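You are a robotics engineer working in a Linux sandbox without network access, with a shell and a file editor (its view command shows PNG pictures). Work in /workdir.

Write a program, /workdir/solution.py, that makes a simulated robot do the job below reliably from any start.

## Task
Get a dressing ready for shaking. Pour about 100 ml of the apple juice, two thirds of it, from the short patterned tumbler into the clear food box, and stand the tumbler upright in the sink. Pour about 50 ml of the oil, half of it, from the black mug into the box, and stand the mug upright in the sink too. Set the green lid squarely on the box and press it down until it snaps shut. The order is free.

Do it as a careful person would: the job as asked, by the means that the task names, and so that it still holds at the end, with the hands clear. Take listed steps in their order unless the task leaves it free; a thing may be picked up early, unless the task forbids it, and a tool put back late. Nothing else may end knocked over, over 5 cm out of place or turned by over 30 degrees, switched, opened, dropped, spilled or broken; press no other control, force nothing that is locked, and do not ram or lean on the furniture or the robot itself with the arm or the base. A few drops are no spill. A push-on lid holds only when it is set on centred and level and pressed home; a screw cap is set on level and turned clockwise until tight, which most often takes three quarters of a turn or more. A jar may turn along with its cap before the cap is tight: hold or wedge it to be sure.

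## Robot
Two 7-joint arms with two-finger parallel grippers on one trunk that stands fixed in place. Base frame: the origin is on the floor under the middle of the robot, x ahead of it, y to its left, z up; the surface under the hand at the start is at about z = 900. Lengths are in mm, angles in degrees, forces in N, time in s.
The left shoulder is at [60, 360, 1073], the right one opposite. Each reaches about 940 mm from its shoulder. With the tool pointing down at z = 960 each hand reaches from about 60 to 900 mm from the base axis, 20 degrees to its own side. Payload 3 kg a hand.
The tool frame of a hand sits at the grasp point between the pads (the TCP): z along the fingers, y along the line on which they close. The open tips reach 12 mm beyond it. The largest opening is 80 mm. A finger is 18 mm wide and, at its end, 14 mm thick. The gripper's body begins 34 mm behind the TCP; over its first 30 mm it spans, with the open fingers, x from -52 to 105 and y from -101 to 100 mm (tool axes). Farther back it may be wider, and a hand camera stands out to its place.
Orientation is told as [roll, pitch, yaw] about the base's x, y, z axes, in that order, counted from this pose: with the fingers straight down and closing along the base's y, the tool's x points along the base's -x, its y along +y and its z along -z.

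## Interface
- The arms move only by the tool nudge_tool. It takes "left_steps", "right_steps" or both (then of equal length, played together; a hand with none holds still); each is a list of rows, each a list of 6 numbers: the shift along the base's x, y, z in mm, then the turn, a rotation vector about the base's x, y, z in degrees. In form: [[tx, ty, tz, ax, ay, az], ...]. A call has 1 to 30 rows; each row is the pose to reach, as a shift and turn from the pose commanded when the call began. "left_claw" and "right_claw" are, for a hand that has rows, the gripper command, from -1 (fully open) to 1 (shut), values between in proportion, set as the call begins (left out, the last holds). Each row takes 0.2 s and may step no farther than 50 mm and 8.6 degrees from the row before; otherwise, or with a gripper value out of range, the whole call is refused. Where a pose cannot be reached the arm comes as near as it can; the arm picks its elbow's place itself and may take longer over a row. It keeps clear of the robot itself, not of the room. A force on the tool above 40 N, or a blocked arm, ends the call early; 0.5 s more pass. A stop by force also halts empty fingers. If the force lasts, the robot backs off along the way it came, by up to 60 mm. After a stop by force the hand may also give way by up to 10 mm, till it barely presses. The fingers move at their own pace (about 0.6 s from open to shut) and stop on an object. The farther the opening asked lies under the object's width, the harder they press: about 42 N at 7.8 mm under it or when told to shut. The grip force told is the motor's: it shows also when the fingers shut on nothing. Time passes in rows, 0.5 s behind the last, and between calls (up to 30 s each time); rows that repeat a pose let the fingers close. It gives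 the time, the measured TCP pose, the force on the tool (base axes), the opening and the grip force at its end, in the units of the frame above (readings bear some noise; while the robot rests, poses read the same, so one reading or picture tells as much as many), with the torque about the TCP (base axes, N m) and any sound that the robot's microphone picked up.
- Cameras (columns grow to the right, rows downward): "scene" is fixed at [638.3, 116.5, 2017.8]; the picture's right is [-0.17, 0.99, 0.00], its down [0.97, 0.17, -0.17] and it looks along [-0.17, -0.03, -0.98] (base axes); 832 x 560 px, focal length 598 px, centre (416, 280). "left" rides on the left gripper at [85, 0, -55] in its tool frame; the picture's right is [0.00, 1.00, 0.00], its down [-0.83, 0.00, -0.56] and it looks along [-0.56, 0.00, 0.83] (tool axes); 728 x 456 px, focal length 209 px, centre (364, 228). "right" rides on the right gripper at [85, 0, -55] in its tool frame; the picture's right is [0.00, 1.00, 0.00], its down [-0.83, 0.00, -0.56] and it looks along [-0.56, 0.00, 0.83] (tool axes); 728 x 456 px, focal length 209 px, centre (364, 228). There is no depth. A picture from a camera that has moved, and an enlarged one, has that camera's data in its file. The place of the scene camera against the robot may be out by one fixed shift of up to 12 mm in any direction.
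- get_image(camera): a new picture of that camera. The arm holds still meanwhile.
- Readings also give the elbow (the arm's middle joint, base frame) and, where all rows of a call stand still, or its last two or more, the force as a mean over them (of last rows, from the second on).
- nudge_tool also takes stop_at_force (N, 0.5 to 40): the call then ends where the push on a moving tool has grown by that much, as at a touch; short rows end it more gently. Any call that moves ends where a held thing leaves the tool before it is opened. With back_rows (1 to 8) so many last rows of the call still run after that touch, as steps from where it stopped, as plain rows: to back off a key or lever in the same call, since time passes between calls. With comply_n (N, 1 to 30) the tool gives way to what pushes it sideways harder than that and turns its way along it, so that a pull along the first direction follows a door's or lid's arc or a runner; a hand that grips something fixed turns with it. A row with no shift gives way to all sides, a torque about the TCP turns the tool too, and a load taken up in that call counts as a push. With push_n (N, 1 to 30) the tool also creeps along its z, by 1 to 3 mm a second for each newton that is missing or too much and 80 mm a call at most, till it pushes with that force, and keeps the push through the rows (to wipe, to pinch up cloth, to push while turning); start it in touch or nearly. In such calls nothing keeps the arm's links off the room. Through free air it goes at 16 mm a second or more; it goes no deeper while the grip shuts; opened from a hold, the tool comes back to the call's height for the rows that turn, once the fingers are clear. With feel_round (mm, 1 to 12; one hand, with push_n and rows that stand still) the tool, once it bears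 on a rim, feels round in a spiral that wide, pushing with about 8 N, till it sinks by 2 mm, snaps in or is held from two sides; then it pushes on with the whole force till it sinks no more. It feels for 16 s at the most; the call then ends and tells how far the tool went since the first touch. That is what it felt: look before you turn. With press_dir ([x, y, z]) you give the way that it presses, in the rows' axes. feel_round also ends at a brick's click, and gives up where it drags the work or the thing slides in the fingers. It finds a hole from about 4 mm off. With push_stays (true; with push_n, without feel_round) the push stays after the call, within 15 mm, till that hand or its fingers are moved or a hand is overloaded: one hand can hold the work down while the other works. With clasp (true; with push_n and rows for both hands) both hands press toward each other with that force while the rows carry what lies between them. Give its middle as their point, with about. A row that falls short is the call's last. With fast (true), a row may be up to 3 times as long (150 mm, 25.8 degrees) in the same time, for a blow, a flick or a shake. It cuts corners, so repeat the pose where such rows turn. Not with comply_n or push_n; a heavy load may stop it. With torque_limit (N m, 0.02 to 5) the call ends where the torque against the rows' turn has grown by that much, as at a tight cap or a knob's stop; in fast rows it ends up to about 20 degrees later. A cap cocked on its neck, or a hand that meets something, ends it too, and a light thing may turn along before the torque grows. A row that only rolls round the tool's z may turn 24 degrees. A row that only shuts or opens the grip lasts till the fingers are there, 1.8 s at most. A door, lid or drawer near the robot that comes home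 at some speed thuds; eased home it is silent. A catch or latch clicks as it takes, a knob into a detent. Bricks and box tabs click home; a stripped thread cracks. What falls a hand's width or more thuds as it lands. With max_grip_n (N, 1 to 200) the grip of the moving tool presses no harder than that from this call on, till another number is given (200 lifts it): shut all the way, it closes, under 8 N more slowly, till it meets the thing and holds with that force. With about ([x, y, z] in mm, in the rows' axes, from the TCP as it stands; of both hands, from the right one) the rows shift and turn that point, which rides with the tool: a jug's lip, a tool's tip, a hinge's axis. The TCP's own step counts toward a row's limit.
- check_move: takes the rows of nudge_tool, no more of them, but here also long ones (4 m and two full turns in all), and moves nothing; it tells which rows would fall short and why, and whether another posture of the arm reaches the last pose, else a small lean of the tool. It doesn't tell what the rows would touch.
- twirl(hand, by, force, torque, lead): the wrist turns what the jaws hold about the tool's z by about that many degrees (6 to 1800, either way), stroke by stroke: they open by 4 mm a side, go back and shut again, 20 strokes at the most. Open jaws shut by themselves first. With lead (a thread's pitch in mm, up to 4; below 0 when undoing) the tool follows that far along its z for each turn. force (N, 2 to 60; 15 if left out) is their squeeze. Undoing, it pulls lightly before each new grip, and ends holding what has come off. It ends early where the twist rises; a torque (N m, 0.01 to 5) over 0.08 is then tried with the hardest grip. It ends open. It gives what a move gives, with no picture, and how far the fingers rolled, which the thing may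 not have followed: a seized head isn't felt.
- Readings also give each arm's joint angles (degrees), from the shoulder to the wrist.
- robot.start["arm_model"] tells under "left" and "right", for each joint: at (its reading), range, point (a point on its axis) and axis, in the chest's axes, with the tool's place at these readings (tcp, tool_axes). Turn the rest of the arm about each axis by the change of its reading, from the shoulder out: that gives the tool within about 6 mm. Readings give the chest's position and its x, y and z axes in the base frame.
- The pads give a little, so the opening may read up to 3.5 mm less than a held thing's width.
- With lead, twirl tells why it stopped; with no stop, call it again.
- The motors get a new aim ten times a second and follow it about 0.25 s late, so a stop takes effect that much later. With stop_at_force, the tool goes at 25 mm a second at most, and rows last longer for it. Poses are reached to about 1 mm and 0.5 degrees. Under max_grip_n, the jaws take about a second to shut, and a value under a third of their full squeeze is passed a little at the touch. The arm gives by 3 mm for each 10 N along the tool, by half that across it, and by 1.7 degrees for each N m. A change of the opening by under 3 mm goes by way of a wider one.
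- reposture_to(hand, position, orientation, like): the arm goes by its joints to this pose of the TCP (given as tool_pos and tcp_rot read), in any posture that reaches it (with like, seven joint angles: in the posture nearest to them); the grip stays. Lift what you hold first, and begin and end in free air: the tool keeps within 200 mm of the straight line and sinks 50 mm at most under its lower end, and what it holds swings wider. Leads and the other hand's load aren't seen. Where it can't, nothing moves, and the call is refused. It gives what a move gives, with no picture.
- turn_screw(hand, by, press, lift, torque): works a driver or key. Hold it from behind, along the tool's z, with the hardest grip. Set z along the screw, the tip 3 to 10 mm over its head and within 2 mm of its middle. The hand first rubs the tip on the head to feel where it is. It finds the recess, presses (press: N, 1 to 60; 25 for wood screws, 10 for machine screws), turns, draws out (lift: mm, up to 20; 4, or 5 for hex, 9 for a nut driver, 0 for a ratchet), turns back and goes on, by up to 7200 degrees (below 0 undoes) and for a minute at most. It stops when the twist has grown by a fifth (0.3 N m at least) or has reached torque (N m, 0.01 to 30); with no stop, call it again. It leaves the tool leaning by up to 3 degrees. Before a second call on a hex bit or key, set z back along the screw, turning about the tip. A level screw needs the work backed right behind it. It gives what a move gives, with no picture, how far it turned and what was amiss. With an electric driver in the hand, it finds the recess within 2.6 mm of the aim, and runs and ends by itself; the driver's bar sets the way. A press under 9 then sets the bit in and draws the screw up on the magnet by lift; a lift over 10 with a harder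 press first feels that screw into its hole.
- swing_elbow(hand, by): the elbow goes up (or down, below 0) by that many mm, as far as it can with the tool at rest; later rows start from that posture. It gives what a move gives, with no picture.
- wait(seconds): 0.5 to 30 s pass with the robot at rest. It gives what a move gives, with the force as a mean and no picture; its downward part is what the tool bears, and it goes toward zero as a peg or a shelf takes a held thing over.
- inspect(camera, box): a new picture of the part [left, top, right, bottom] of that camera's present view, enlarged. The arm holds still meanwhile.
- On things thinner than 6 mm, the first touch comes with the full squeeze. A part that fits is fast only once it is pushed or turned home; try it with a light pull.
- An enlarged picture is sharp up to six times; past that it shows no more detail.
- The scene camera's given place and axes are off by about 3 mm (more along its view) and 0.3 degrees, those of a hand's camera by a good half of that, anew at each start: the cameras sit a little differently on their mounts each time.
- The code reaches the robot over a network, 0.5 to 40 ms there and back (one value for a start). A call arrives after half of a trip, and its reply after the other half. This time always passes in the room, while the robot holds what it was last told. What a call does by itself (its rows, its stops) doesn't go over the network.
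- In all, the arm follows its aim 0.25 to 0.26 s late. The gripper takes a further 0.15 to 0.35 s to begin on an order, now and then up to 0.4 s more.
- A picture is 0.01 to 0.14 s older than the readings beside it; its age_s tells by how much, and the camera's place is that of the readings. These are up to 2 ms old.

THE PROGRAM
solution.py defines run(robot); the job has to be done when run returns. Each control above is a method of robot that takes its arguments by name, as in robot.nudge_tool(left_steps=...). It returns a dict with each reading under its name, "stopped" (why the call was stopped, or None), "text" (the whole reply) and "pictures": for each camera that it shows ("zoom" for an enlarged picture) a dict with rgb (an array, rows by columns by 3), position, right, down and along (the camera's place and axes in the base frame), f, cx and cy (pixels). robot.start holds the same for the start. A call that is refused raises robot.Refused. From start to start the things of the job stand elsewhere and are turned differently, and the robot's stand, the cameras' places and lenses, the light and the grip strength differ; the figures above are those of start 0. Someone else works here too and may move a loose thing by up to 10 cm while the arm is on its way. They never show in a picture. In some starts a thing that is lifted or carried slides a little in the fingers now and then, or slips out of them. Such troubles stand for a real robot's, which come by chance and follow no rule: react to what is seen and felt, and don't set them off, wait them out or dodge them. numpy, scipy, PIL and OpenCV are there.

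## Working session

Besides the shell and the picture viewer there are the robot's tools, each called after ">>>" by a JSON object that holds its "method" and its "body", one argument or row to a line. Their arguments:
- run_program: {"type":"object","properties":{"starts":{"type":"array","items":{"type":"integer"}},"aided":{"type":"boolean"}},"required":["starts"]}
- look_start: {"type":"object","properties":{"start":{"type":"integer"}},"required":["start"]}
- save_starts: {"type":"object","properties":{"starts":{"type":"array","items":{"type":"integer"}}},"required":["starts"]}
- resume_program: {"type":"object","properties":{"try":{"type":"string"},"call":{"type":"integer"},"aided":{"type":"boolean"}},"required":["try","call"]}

Start 0 reads:
time: 0.0
left_tool_pos: [540.3, 339.0, 1234.7]
left_tcp_rot: [0.0, 0.0, 0.0]
left_wrist_force: [-0.1, -0.4, 0.1]
left_torque: [-0.01, 0.04, 0.02]
left_grip_width: 80.0
left_grip_force: 0.0
left_joint angles: [0.5, -14.3, 1.7, 110.2, 0.4, 84.1, 2.1]
left_elbow: [62.4, 355.8, 1397.3]
right_tool_pos: [617.0, -234.5, 1260.8]
right_tcp_rot: [0.0, 0.0, 0.0]
right_wrist_force: [-0.1, 0.7, -0.6]
right_torque: [0.01, -0.01, -0.01]
right_grip_width: 79.9
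right_grip_force: 0.1
right_joint angles: [8.4, 3.1, 4.5, 86.8, -0.2, 90.2, 12.9]
right_elbow: [155.7, -342.6, 1382.6]
chest position: [-0.1, -0.0, 1073.1]
chest axes: [[1.0, -0.0002, 0.0], [0.0002, 1.0, 0.0], [0.0, 0.0, 1.0]]
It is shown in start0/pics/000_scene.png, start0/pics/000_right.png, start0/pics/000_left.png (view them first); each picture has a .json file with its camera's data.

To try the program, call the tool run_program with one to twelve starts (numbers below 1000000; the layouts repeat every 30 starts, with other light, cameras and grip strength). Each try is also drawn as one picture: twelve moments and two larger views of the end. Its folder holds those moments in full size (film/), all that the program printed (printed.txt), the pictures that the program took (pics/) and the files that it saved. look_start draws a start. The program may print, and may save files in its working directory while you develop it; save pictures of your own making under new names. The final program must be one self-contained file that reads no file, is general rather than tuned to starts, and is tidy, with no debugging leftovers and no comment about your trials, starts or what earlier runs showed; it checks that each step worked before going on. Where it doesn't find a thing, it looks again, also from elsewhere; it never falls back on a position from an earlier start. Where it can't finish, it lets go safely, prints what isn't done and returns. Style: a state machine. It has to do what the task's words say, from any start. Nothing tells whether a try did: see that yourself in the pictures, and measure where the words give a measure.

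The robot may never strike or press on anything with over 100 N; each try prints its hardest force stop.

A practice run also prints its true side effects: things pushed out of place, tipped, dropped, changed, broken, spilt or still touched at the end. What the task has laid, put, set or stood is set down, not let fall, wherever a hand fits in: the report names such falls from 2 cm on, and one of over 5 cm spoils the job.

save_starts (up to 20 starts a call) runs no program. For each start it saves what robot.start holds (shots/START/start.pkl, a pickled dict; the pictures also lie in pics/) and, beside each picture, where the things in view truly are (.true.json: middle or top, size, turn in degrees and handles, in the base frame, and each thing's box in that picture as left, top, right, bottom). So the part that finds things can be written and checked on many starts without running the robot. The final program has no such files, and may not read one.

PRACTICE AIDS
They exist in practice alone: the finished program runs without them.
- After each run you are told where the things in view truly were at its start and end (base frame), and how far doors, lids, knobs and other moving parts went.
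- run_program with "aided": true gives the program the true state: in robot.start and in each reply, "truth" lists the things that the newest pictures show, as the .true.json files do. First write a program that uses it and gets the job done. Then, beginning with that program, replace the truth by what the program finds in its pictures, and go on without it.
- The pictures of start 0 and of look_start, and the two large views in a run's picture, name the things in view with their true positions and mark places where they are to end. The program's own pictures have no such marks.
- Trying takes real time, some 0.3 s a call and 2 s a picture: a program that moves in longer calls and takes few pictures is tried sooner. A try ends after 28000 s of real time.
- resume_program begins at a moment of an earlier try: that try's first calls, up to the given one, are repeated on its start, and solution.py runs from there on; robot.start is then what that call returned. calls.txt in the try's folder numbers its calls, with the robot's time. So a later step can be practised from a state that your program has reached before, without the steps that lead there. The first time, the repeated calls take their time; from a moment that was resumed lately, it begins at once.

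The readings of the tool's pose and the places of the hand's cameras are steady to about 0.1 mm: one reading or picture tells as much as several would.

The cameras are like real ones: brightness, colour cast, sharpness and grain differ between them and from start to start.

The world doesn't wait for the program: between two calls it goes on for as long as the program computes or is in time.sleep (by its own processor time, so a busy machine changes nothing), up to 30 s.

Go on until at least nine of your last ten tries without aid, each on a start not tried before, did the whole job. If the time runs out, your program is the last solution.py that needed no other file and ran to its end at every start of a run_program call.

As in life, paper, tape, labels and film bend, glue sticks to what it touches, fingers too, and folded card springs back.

```bash
cd /workdir && ls -laR . | head -50 && cat start0/pics/*.json && nproc && free -g && python3 -V && pip list 2>/dev/null
```

```text
.:
total 16
drwxr-xr-x  4 agent agent 4096 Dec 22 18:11 .
drwxr-xr-x 22 root  root  4096 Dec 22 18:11 ..
drwxr-xr-x  2 agent agent 4096 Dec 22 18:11 pics
drwxr-xr-x  3 agent agent 4096 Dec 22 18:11 start0

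./pics:
total 8
drwxr-xr-x 2 agent agent 4096 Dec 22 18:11 .
drwxr-xr-x 4 agent agent 4096 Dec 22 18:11 ..

./start0:
total 12
drwxr-xr-x 3 agent agent 4096 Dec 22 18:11 .
drwxr-xr-x 4 agent agent 4096 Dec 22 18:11 ..
drwxr-xr-x 2 agent agent 4096 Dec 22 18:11 pics

./start0/pics:
total 1624
drwxr-xr-x 2 agent agent   4096 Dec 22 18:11 .
drwxr-xr-x 3 agent agent   4096 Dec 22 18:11 ..
-rw-r--r-- 1 agent agent    191 Jan  1  1970 000_left.json
-rw-r--r-- 1 agent agent 440009 Jan  1  1970 000_left.png
-rw-r--r-- 1 agent agent    194 Jan  1  1970 000_right.json
-rw-r--r-- 1 agent agent 469212 Jan  1  1970 000_right.png
-rw-r--r-- 1 agent agent    196 Jan  1  1970 000_scene.json
-rw-r--r-- 1 agent agent 726947 Jan  1  1970 000_scene.png
{"position": [455.8, 339.3, 1289.9], "right": [-0.0002, 1.0, 0.0011], "down": [0.827, -0.0005, 0.5623], "along": [0.5623, 0.001, -0.827], "f": 208.9, "cx": 364.0, "cy": 228.0, "age_s": 0.107}{"position": [531.5, -234.3, 1315.5], "right": [0.0002, 1.0, 0.0011], "down": [0.8267, -0.0008, 0.5626], "along": [0.5626, 0.0008, -0.8267], "f": 208.9, "cx": 364.0, "cy": 228.0, "age_s": 0.095}{"position": [638.3, 116.5, 2017.8], "right": [-0.1697, 0.9855, 0.0], "down": [0.9704, 0.1671, -0.1744], "along": [-0.1718, -0.0296, -0.9847], "f": 597.9, "cx": 416.0, "cy": 280.0, "age_s": 0.089}2
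               total        used        free      shared  buff/cache   available
Mem:               3           0           3           0           0           3
Swap:              0           0           0
Python 3.13.15
```

View /workdir/start0/pics/000_scene.png

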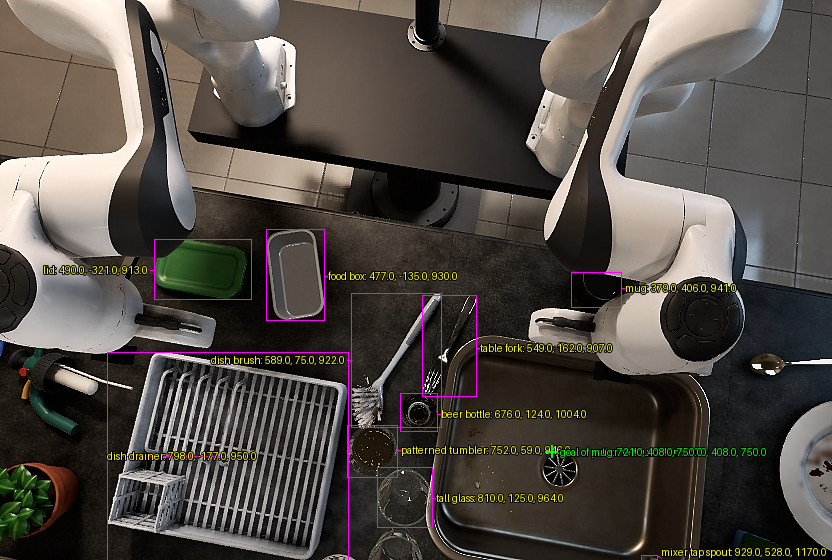

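View /workdir/start0/pics/000_right.png

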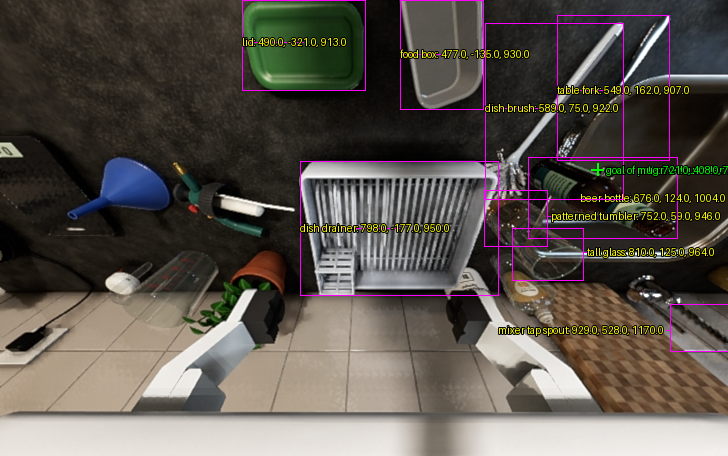

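View /workdir/start0/pics/000_left.png

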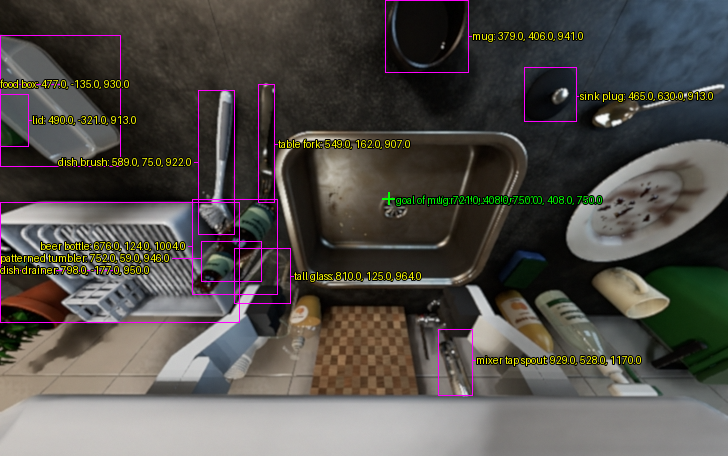

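>>> {"method": "save_starts", "body": {
  "starts": [0,1,2,3,4,5,6,7,8,9,10,11,12,13,14,15,16,17,18,19]
}}

```text
shots/0: start.pkl, pics/000_scene.true.json, pics/000_right.true.json, pics/000_left.true.json
shots/1: start.pkl, pics/000_scene.true.json, pics/000_right.true.json, pics/000_left.true.json
shots/2: start.pkl, pics/000_scene.true.json, pics/000_right.true.json, pics/000_left.true.json
shots/3: start.pkl, pics/000_scene.true.json, pics/000_right.true.json, pics/000_left.true.json
shots/4: start.pkl, pics/000_scene.true.json, pics/000_right.true.json, pics/000_left.true.json
shots/5: start.pkl, pics/000_scene.true.json, pics/000_right.true.json, pics/000_left.true.json
shots/6: start.pkl, pics/000_scene.true.json, pics/000_right.true.json, pics/000_left.true.json
shots/7: start.pkl, pics/000_scene.true.json, pics/000_right.true.json, pics/000_left.true.json
shots/8: start.pkl, pics/000_scene.true.json, pics/000_right.true.json, pics/000_left.true.json
shots/9: start.pkl, pics/000_scene.true.json, pics/000_right.true.json, pics/000_left.true.json
shots/10: start.pkl, pics/000_scene.true.json, pics/000_right.true.json, pics/000_left.true.json
shots/11: start.pkl, pics/000_scene.true.json, pics/000_right.true.json, pics/000_left.true.json
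shots/12: start.pkl, pics/000_scene.true.json, pics/000_right.true.json, pics/000_left.true.json
shots/13: start.pkl, pics/000_scene.true.json, pics/000_right.true.json, pics/000_left.true.json
shots/14: start.pkl, pics/000_scene.true.json, pics/000_right.true.json, pics/000_left.true.json
shots/15: start.pkl, pics/000_scene.true.json, pics/000_right.true.json, pics/000_left.true.json
shots/16: start.pkl, pics/000_scene.true.json, pics/000_right.true.json, pics/000_left.true.json
shots/17: start.pkl, pics/000_scene.true.json, pics/000_right.true.json, pics/000_left.true.json
shots/18: start.pkl, pics/000_scene.true.json, pics/000_right.true.json, pics/000_left.true.json
shots/19: start.pkl, pics/000_scene.true.json, pics/000_right.true.json, pics/000_left.true.json
```

```bash
cd /workdir && ls -R shots/0 && cat shots/0/pics/*.true.json && python3 -c "
import pickle,pprint
s=pickle.load(open('shots/0/start.pkl','rb'))
for k,v in s.items():
    if k=='pictures':
        for c,p in v.items(): print(c,{a:(b if a!='rgb' else b.shape) for a,b in p.items()})
    else: print(k, v)
"; python3 -c "
import importlib.metadata as m
for d in m.distributions(): print(d.metadata['Name'], d.version)"; which gcc g++ cc
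```

```text
shots/0:
pics
start.pkl

shots/0/pics:
000_left.json
000_left.png
000_left.true.json
000_right.json
000_right.png
000_right.true.json
000_scene.json
000_scene.png
000_scene.true.json
{"time_s": 0.0, "things": [{"name": "patterned tumbler", "centre": [752.0, 59.0, 946.0], "size": [83.0, 83.0, 93.0], "yaw": -78.0, "tilt": 0, "foot_top_z": [900.0, 993.0], "box": [201, 241, 261, 281]}, {"name": "food box", "centre": [477.0, -135.0, 930.0], "size": [162.0, 90.0, 61.0], "yaw": 19.0, "tilt": 0, "foot_top_z": [900.0, 961.0], "box": [0, 35, 120, 166]}, {"name": "sink bowl", "top": [721.0, 408.0, 750.0], "size": [360.0, 280.0], "yaw": -90.0}, {"name": "mug", "centre": [379.0, 406.0, 941.0], "size": [115.0, 81.0, 82.0], "yaw": -174.0, "tilt": 0, "foot_top_z": [900.0, 982.0], "box": [385, 0, 468, 72]}, {"name": "beer bottle", "centre": [676.0, 124.0, 1004.0], "size": [59.0, 59.0, 207.0], "yaw": -90.0, "tilt": 0, "foot_top_z": [900.0, 1107.0], "box": [192, 199, 277, 294]}, {"name": "table fork", "centre": [549.0, 162.0, 907.0], "size": [203.0, 27.0, 14.0], "yaw": -17.0, "tilt": 0, "foot_top_z": [900.0, 914.0], "box": [258, 84, 274, 202]}, {"name": "lid", "centre": [490.0, -321.0, 913.0], "size": [170.0, 98.0, 17.0], "yaw": -90.0, "tilt": 3, "foot_top_z": [900.0, 927.0], "box": [0, 94, 28, 146]}, {"name": "dish drainer", "centre": [798.0, -177.0, 950.0], "size": [340.0, 290.0, 100.0], "yaw": -90.0, "tilt": 0, "foot_top_z": [900.0, 1000.0], "box": [0, 202, 239, 322]}, {"name": "mixer tap spout", "centre": [929.0, 528.0, 1170.0], "handles": [[827.0, 483.0, 1133.0]], "moves": "turns", "axis": [0.0, 0.0, 1.0], "pivot": [1000.0, 560.0, 990.0], "now": 24.0, "shut_open": [0.0, 60.0], "box": [438, 329, 472, 395]}, {"name": "dish brush", "centre": [589.0, 75.0, 922.0], "size": [277.0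, 79.0, 56.0], "yaw": -24.0, "tilt": 141, "foot_top_z": [876.0, 969.0], "box": [198, 90, 234, 234]}, {"name": "tall glass", "centre": [810.0, 125.0, 964.0], "size": [86.0, 86.0, 129.0], "yaw": -82.0, "tilt": 0, "foot_top_z": [900.0, 1029.0], "box": [234, 248, 290, 303]}, {"name": "sink plug", "centre": [465.0, 630.0, 913.0], "size": [72.0, 72.0, 27.0], "yaw": -90.0, "tilt": 0, "foot_top_z": [900.0, 927.0], "box": [524, 67, 576, 121]}]}{"time_s": 0.0, "things": [{"name": "patterned tumbler", "centre": [752.0, 59.0, 946.0], "size": [83.0, 83.0, 93.0], "yaw": -78.0, "tilt": 0, "foot_top_z": [900.0, 993.0], "box": [484, 190, 547, 246]}, {"name": "food box", "centre": [477.0, -135.0, 930.0], "size": [162.0, 90.0, 61.0], "yaw": 19.0, "tilt": 0, "foot_top_z": [900.0, 961.0], "box": [400, 0, 483, 109]}, {"name": "sink bowl", "top": [721.0, 408.0, 750.0], "size": [360.0, 280.0], "yaw": -90.0}, {"name": "mug", "centre": [379.0, 406.0, 941.0], "size": [115.0, 81.0, 82.0], "yaw": -174.0, "tilt": 0, "foot_top_z": [900.0, 982.0]}, {"name": "beer bottle", "centre": [676.0, 124.0, 1004.0], "size": [59.0, 59.0, 207.0], "yaw": -90.0, "tilt": 0, "foot_top_z": [900.0, 1107.0], "box": [528, 157, 677, 238]}, {"name": "table fork", "centre": [549.0, 162.0, 907.0], "size": [203.0, 27.0, 14.0], "yaw": -17.0, "tilt": 0, "foot_top_z": [900.0, 914.0], "box": [557, 15, 669, 160]}, {"name": "lid", "centre": [490.0, -321.0, 913.0], "size": [170.0, 98.0, 17.0], "yaw": -90.0, "tilt": 3, "foot_top_z": [900.0, 927.0], "box": [242, 0, 365, 90]}, {"name": "dish drainer", "centre": [798.0, -177.0, 950.0], "size": [340.0, 290.0, 100.0], "yaw": -90.0, "tilt": 0, "foot_top_z": [900.0, 1000.0], "box": [300, 161, 498, 295]}, {"name": "mixer tap spout", "centre": [929.0, 528.0, 1170.0], "handles": [[827.0, 483.0,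 1133.0]], "moves": "turns", "axis": [0.0, 0.0, 1.0], "pivot": [1000.0, 560.0, 990.0], "now": 24.0, "shut_open": [0.0, 60.0], "box": [670, 304, 728, 351]}, {"name": "dish brush", "centre": [589.0, 75.0, 922.0], "size": [277.0, 79.0, 56.0], "yaw": -24.0, "tilt": 141, "foot_top_z": [876.0, 969.0], "box": [485, 23, 623, 199]}, {"name": "tall glass", "centre": [810.0, 125.0, 964.0], "size": [86.0, 86.0, 129.0], "yaw": -82.0, "tilt": 0, "foot_top_z": [900.0, 1029.0], "box": [512, 228, 583, 280]}, {"name": "sink plug", "centre": [465.0, 630.0, 913.0], "size": [72.0, 72.0, 27.0], "yaw": -90.0, "tilt": 0, "foot_top_z": [900.0, 927.0]}]}{"time_s": 0.0, "things": [{"name": "patterned tumbler", "centre": [752.0, 59.0, 946.0], "size": [83.0, 83.0, 93.0], "yaw": -78.0, "tilt": 0, "foot_top_z": [900.0, 993.0], "box": [347, 425, 397, 477]}, {"name": "food box", "centre": [477.0, -135.0, 930.0], "size": [162.0, 90.0, 61.0], "yaw": 19.0, "tilt": 0, "foot_top_z": [900.0, 961.0], "box": [266, 229, 324, 320]}, {"name": "sink bowl", "top": [721.0, 408.0, 750.0], "size": [360.0, 280.0], "yaw": -90.0}, {"name": "mug", "centre": [379.0, 406.0, 941.0], "size": [115.0, 81.0, 82.0], "yaw": -174.0, "tilt": 0, "foot_top_z": [900.0, 982.0], "box": [571, 272, 621, 307]}, {"name": "beer bottle", "centre": [676.0, 124.0, 1004.0], "size": [59.0, 59.0, 207.0], "yaw": -90.0, "tilt": 0, "foot_top_z": [900.0, 1107.0], "box": [400, 393, 437, 431]}, {"name": "table fork", "centre": [549.0, 162.0, 907.0], "size": [203.0, 27.0, 14.0], "yaw": -17.0, "tilt": 0, "foot_top_z": [900.0, 914.0], "box": [422, 295, 476, 396]}, {"name": "lid", "centre": [490.0, -321.0, 913.0], "size": [170.0, 98.0, 17.0], "yaw": -90.0, "tilt": 3, "foot_top_z": [900.0, 927.0], "box": [154, 239, 251, 299]}, {"name": "dish drainer", "centre":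 [798.0, -177.0, 950.0], "size": [340.0, 290.0, 100.0], "yaw": -90.0, "tilt": 0, "foot_top_z": [900.0, 1000.0], "box": [107, 352, 348, 560]}, {"name": "mixer tap spout", "centre": [929.0, 528.0, 1170.0], "handles": [[827.0, 483.0, 1133.0]], "moves": "turns", "axis": [0.0, 0.0, 1.0], "pivot": [1000.0, 560.0, 990.0], "now": 24.0, "shut_open": [0.0, 60.0], "box": [641, 555, 657, 560]}, {"name": "dish brush", "centre": [589.0, 75.0, 922.0], "size": [277.0, 79.0, 56.0], "yaw": -24.0, "tilt": 141, "foot_top_z": [876.0, 969.0], "box": [351, 293, 441, 427]}, {"name": "tall glass", "centre": [810.0, 125.0, 964.0], "size": [86.0, 86.0, 129.0], "yaw": -82.0, "tilt": 0, "foot_top_z": [900.0, 1029.0], "box": [377, 467, 432, 527]}, {"name": "sink plug", "centre": [465.0, 630.0, 913.0], "size": [72.0, 72.0, 27.0], "yaw": -90.0, "tilt": 0, "foot_top_z": [900.0, 927.0]}]}stopped None
text time: 0.0
left_tool_pos: [540.3, 339.0, 1234.7]
left_tcp_rot: [0.0, 0.0, 0.0]
left_wrist_force: [-0.1, -0.4, 0.1]
left_torque: [-0.01, 0.04, 0.02]
left_grip_width: 80.0
left_grip_force: 0.0
left_joint angles: [0.5, -14.3, 1.7, 110.2, 0.4, 84.1, 2.1]
left_elbow: [62.4, 355.8, 1397.3]
right_tool_pos: [617.0, -234.5, 1260.8]
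right_tcp_rot: [0.0, 0.0, 0.0]
right_wrist_force: [-0.1, 0.7, -0.6]
right_torque: [0.01, -0.01, -0.01]
right_grip_width: 79.9
right_grip_force: 0.1
right_joint angles: [8.4, 3.1, 4.5, 86.8, -0.2, 90.2, 12.9]
right_elbow: [155.7, -342.6, 1382.6]
chest position: [-0.1, -0.0, 1073.1]
chest axes: [[1.0, -0.0002, 0.0], [0.0002, 1.0, 0.0], [0.0, 0.0, 1.0]]
time 0.0
left_tool_pos [540.3, 339.0, 1234.7]
left_tcp_rot [0.0, 0.0, 0.0]
left_wrist_force [-0.1, -0.4, 0.1]
left_torque [-0.01, 0.04, 0.02]
left_grip_width 80.0
left_grip_force 0.0
left_joint angles [0.5, -14.3, 1.7, 110.2, 0.4, 84.1, 2.1]
left_elbow [62.4, 355.8, 1397.3]
right_tool_pos [617.0, -234.5, 1260.8]
right_tcp_rot [0.0, 0.0, 0.0]
right_wrist_force [-0.1, 0.7, -0.6]
right_torque [0.01, -0.01, -0.01]
right_grip_width 79.9
right_grip_force 0.1
right_joint angles [8.4, 3.1, 4.5, 86.8, -0.2, 90.2, 12.9]
right_elbow [155.7, -342.6, 1382.6]
chest position [-0.1, -0.0, 1073.1]
chest axes [[1.0, -0.0002, 0.0], [0.0002, 1.0, 0.0], [0.0, 0.0, 1.0]]
scene {'position': array([ 638.3,  116.5, 2017.8]), 'right': array([-0.1697,  0.9855,  0.    ]), 'down': array([ 0.9704,  0.1671, -0.1744]), 'along': array([-0.1718, -0.0296, -0.9847]), 'f': 597.9, 'cx': 416.0, 'cy': 280.0, 'age_s': 0.089, 'rgb': (560, 832, 3)}
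right {'position': array([ 531.5, -234.3, 1315.5]), 'right': array([2.0e-04, 1.0e+00, 1.1e-03]), 'down': array([ 8.267e-01, -8.000e-04,  5.626e-01]), 'along': array([ 5.626e-01,  8.000e-04, -8.267e-01]), 'f': 208.9, 'cx': 364.0, 'cy': 228.0, 'age_s': 0.095, 'rgb': (456, 728, 3)}
left {'position': array([ 455.8,  339.3, 1289.9]), 'right': array([-2.0e-04,  1.0e+00,  1.1e-03]), 'down': array([ 8.270e-01, -5.000e-04,  5.623e-01]), 'along': array([ 0.5623,  0.001 , -0.827 ]), 'f': 208.9, 'cx': 364.0, 'cy': 228.0, 'age_s': 0.107, 'rgb': (456, 728, 3)}
arm_model {'left': {'at': [0.49, -14.27, 1.73, 110.22, 0.43, 84.06, 2.12], 'range': [[-164.0, 164.0], [-99.0, 99.0], [-164.0, 164.0], [6.0, 174.0], [-164.0, 164.0], [-33.0, 179.0], [-209.0, 119.0]], 'point': [[60.0, 360.0, 0.0], [60.0, 360.0, 0.0], [-17.9, 360.7, 306.2], [62.0, 357.5, 326.6], [452.2, 342.4, 368.8], [452.2, 342.4, 368.8], [540.1, 339.1, 261.8]], 'axis': [[0.0, 0.0, -1.0], [0.0086, 1.0, 0.0], [0.2466, -0.0021, -0.9691], [0.0379, 0.9993, 0.0075], [-0.9939, 0.0369, 0.1036], [0.0371, 0.9993, 0.0], [0.0001, -0.0001, 1.0]], 'slides': [False, False, False, False, False, False, False], 'tcp': [540.1, 339.1, 161.8], 'tool_axes': [[-1.0, 0.0002, 0.0001], [0.0002, 1.0, 0.0001], [-0.0001, 0.0001, -1.0]]}, 'right': {'at': [8.38, 3.08, 4.51, 86.77, -0.24, 90.16, 12.91], 'range': [[-164.0, 164.0], [-99.0, 99.0], [-164.0, 164.0], [6.0, 174.0], [-164.0, 164.0], [-33.0, 179.0], [-209.0, 119.0]], 'point': [[60.0, -360.0, 0.0], [60.0, -360.0, 0.0], [76.8, -357.5, 315.5], [157.1, -339.1, 311.1], [531.3, -253.9, 394.7], [531.3, -253.9, 394.7], [617.0, -234.2, 287.7]], 'axis': [[0.0, 0.0, 1.0], [-0.1458, 0.9893, 0.0], [0.0531, 0.0078, 0.9986], [-0.2231, 0.9748, 0.0042], [0.9748, 0.2231, 0.0028], [-0.2231, 0.9748, 0.0], [0.0, 0.0, -1.0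]], 'slides': [False, False, False, False, False, False, False], 'tcp': [617.0, -234.2, 187.7], 'tool_axes': [[-1.0, 0.0003, 0.0], [0.0003, 1.0, 0.0], [0.0, 0.0, -1.0]]}}
opencv-python-headless 4.12.0.88
PyOpenGL 3.1.10
scipy 1.16.1
pillow 12.3.0
fsspec 2024.12.0
numpy 2.3.5
absl-py 2.2.2
glfw 2.10.0
mujoco 3.10.0
etils 1.12.0
typing_extensions 4.15.0
importlib_resources 6.4.4
zipp 3.21.0which: no gcc in (/usr/local/sbin:/usr/local/bin:/usr/sbin:/usr/bin:/sbin:/bin)
which: no g++ in (/usr/local/sbin:/usr/local/bin:/usr/sbin:/usr/bin:/sbin:/bin)
which: no cc in (/usr/local/sbin:/usr/local/bin:/usr/sbin:/usr/bin:/sbin:/bin)
```

>>> {"method": "save_starts", "body": {
  "starts": [20,21,22,23,24,25,26,27,28,29,30,31,32,33,34,35,36,37,38,39]
}}

```text
shots/20: start.pkl, pics/000_scene.true.json, pics/000_right.true.json, pics/000_left.true.json
shots/21: start.pkl, pics/000_scene.true.json, pics/000_right.true.json, pics/000_left.true.json
shots/22: start.pkl, pics/000_scene.true.json, pics/000_right.true.json, pics/000_left.true.json
shots/23: start.pkl, pics/000_scene.true.json, pics/000_right.true.json, pics/000_left.true.json
shots/24: start.pkl, pics/000_scene.true.json, pics/000_right.true.json, pics/000_left.true.json
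shots/25: start.pkl, pics/000_scene.true.json, pics/000_right.true.json, pics/000_left.true.json
shots/26: start.pkl, pics/000_scene.true.json, pics/000_right.true.json, pics/000_left.true.json
shots/27: start.pkl, pics/000_scene.true.json, pics/000_right.true.json, pics/000_left.true.json
shots/28: start.pkl, pics/000_scene.true.json, pics/000_right.true.json, pics/000_left.true.json
shots/29: start.pkl, pics/000_scene.true.json, pics/000_right.true.json, pics/000_left.true.json
shots/30: start.pkl, pics/000_scene.true.json, pics/000_right.true.json, pics/000_left.true.json
shots/31: start.pkl, pics/000_scene.true.json, pics/000_right.true.json, pics/000_left.true.json
shots/32: start.pkl, pics/000_scene.true.json, pics/000_right.true.json, pics/000_left.true.json
shots/33: start.pkl, pics/000_scene.true.json, pics/000_right.true.json, pics/000_left.true.json
shots/34: start.pkl, pics/000_scene.true.json, pics/000_right.true.json, pics/000_left.true.json
shots/35: start.pkl, pics/000_scene.true.json, pics/000_right.true.json, pics/000_left.true.json
shots/36: start.pkl, pics/000_scene.true.json, pics/000_right.true.json, pics/000_left.true.json
shots/37: start.pkl, pics/000_scene.true.json, pics/000_right.true.json, pics/000_left.true.json
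shots/38: start.pkl, pics/000_scene.true.json, pics/000_right.true.json, pics/000_left.true.json
shots/39: start.pkl, pics/000_scene.true.json, pics/000_right.true.json, pics/000_left.true.json
```

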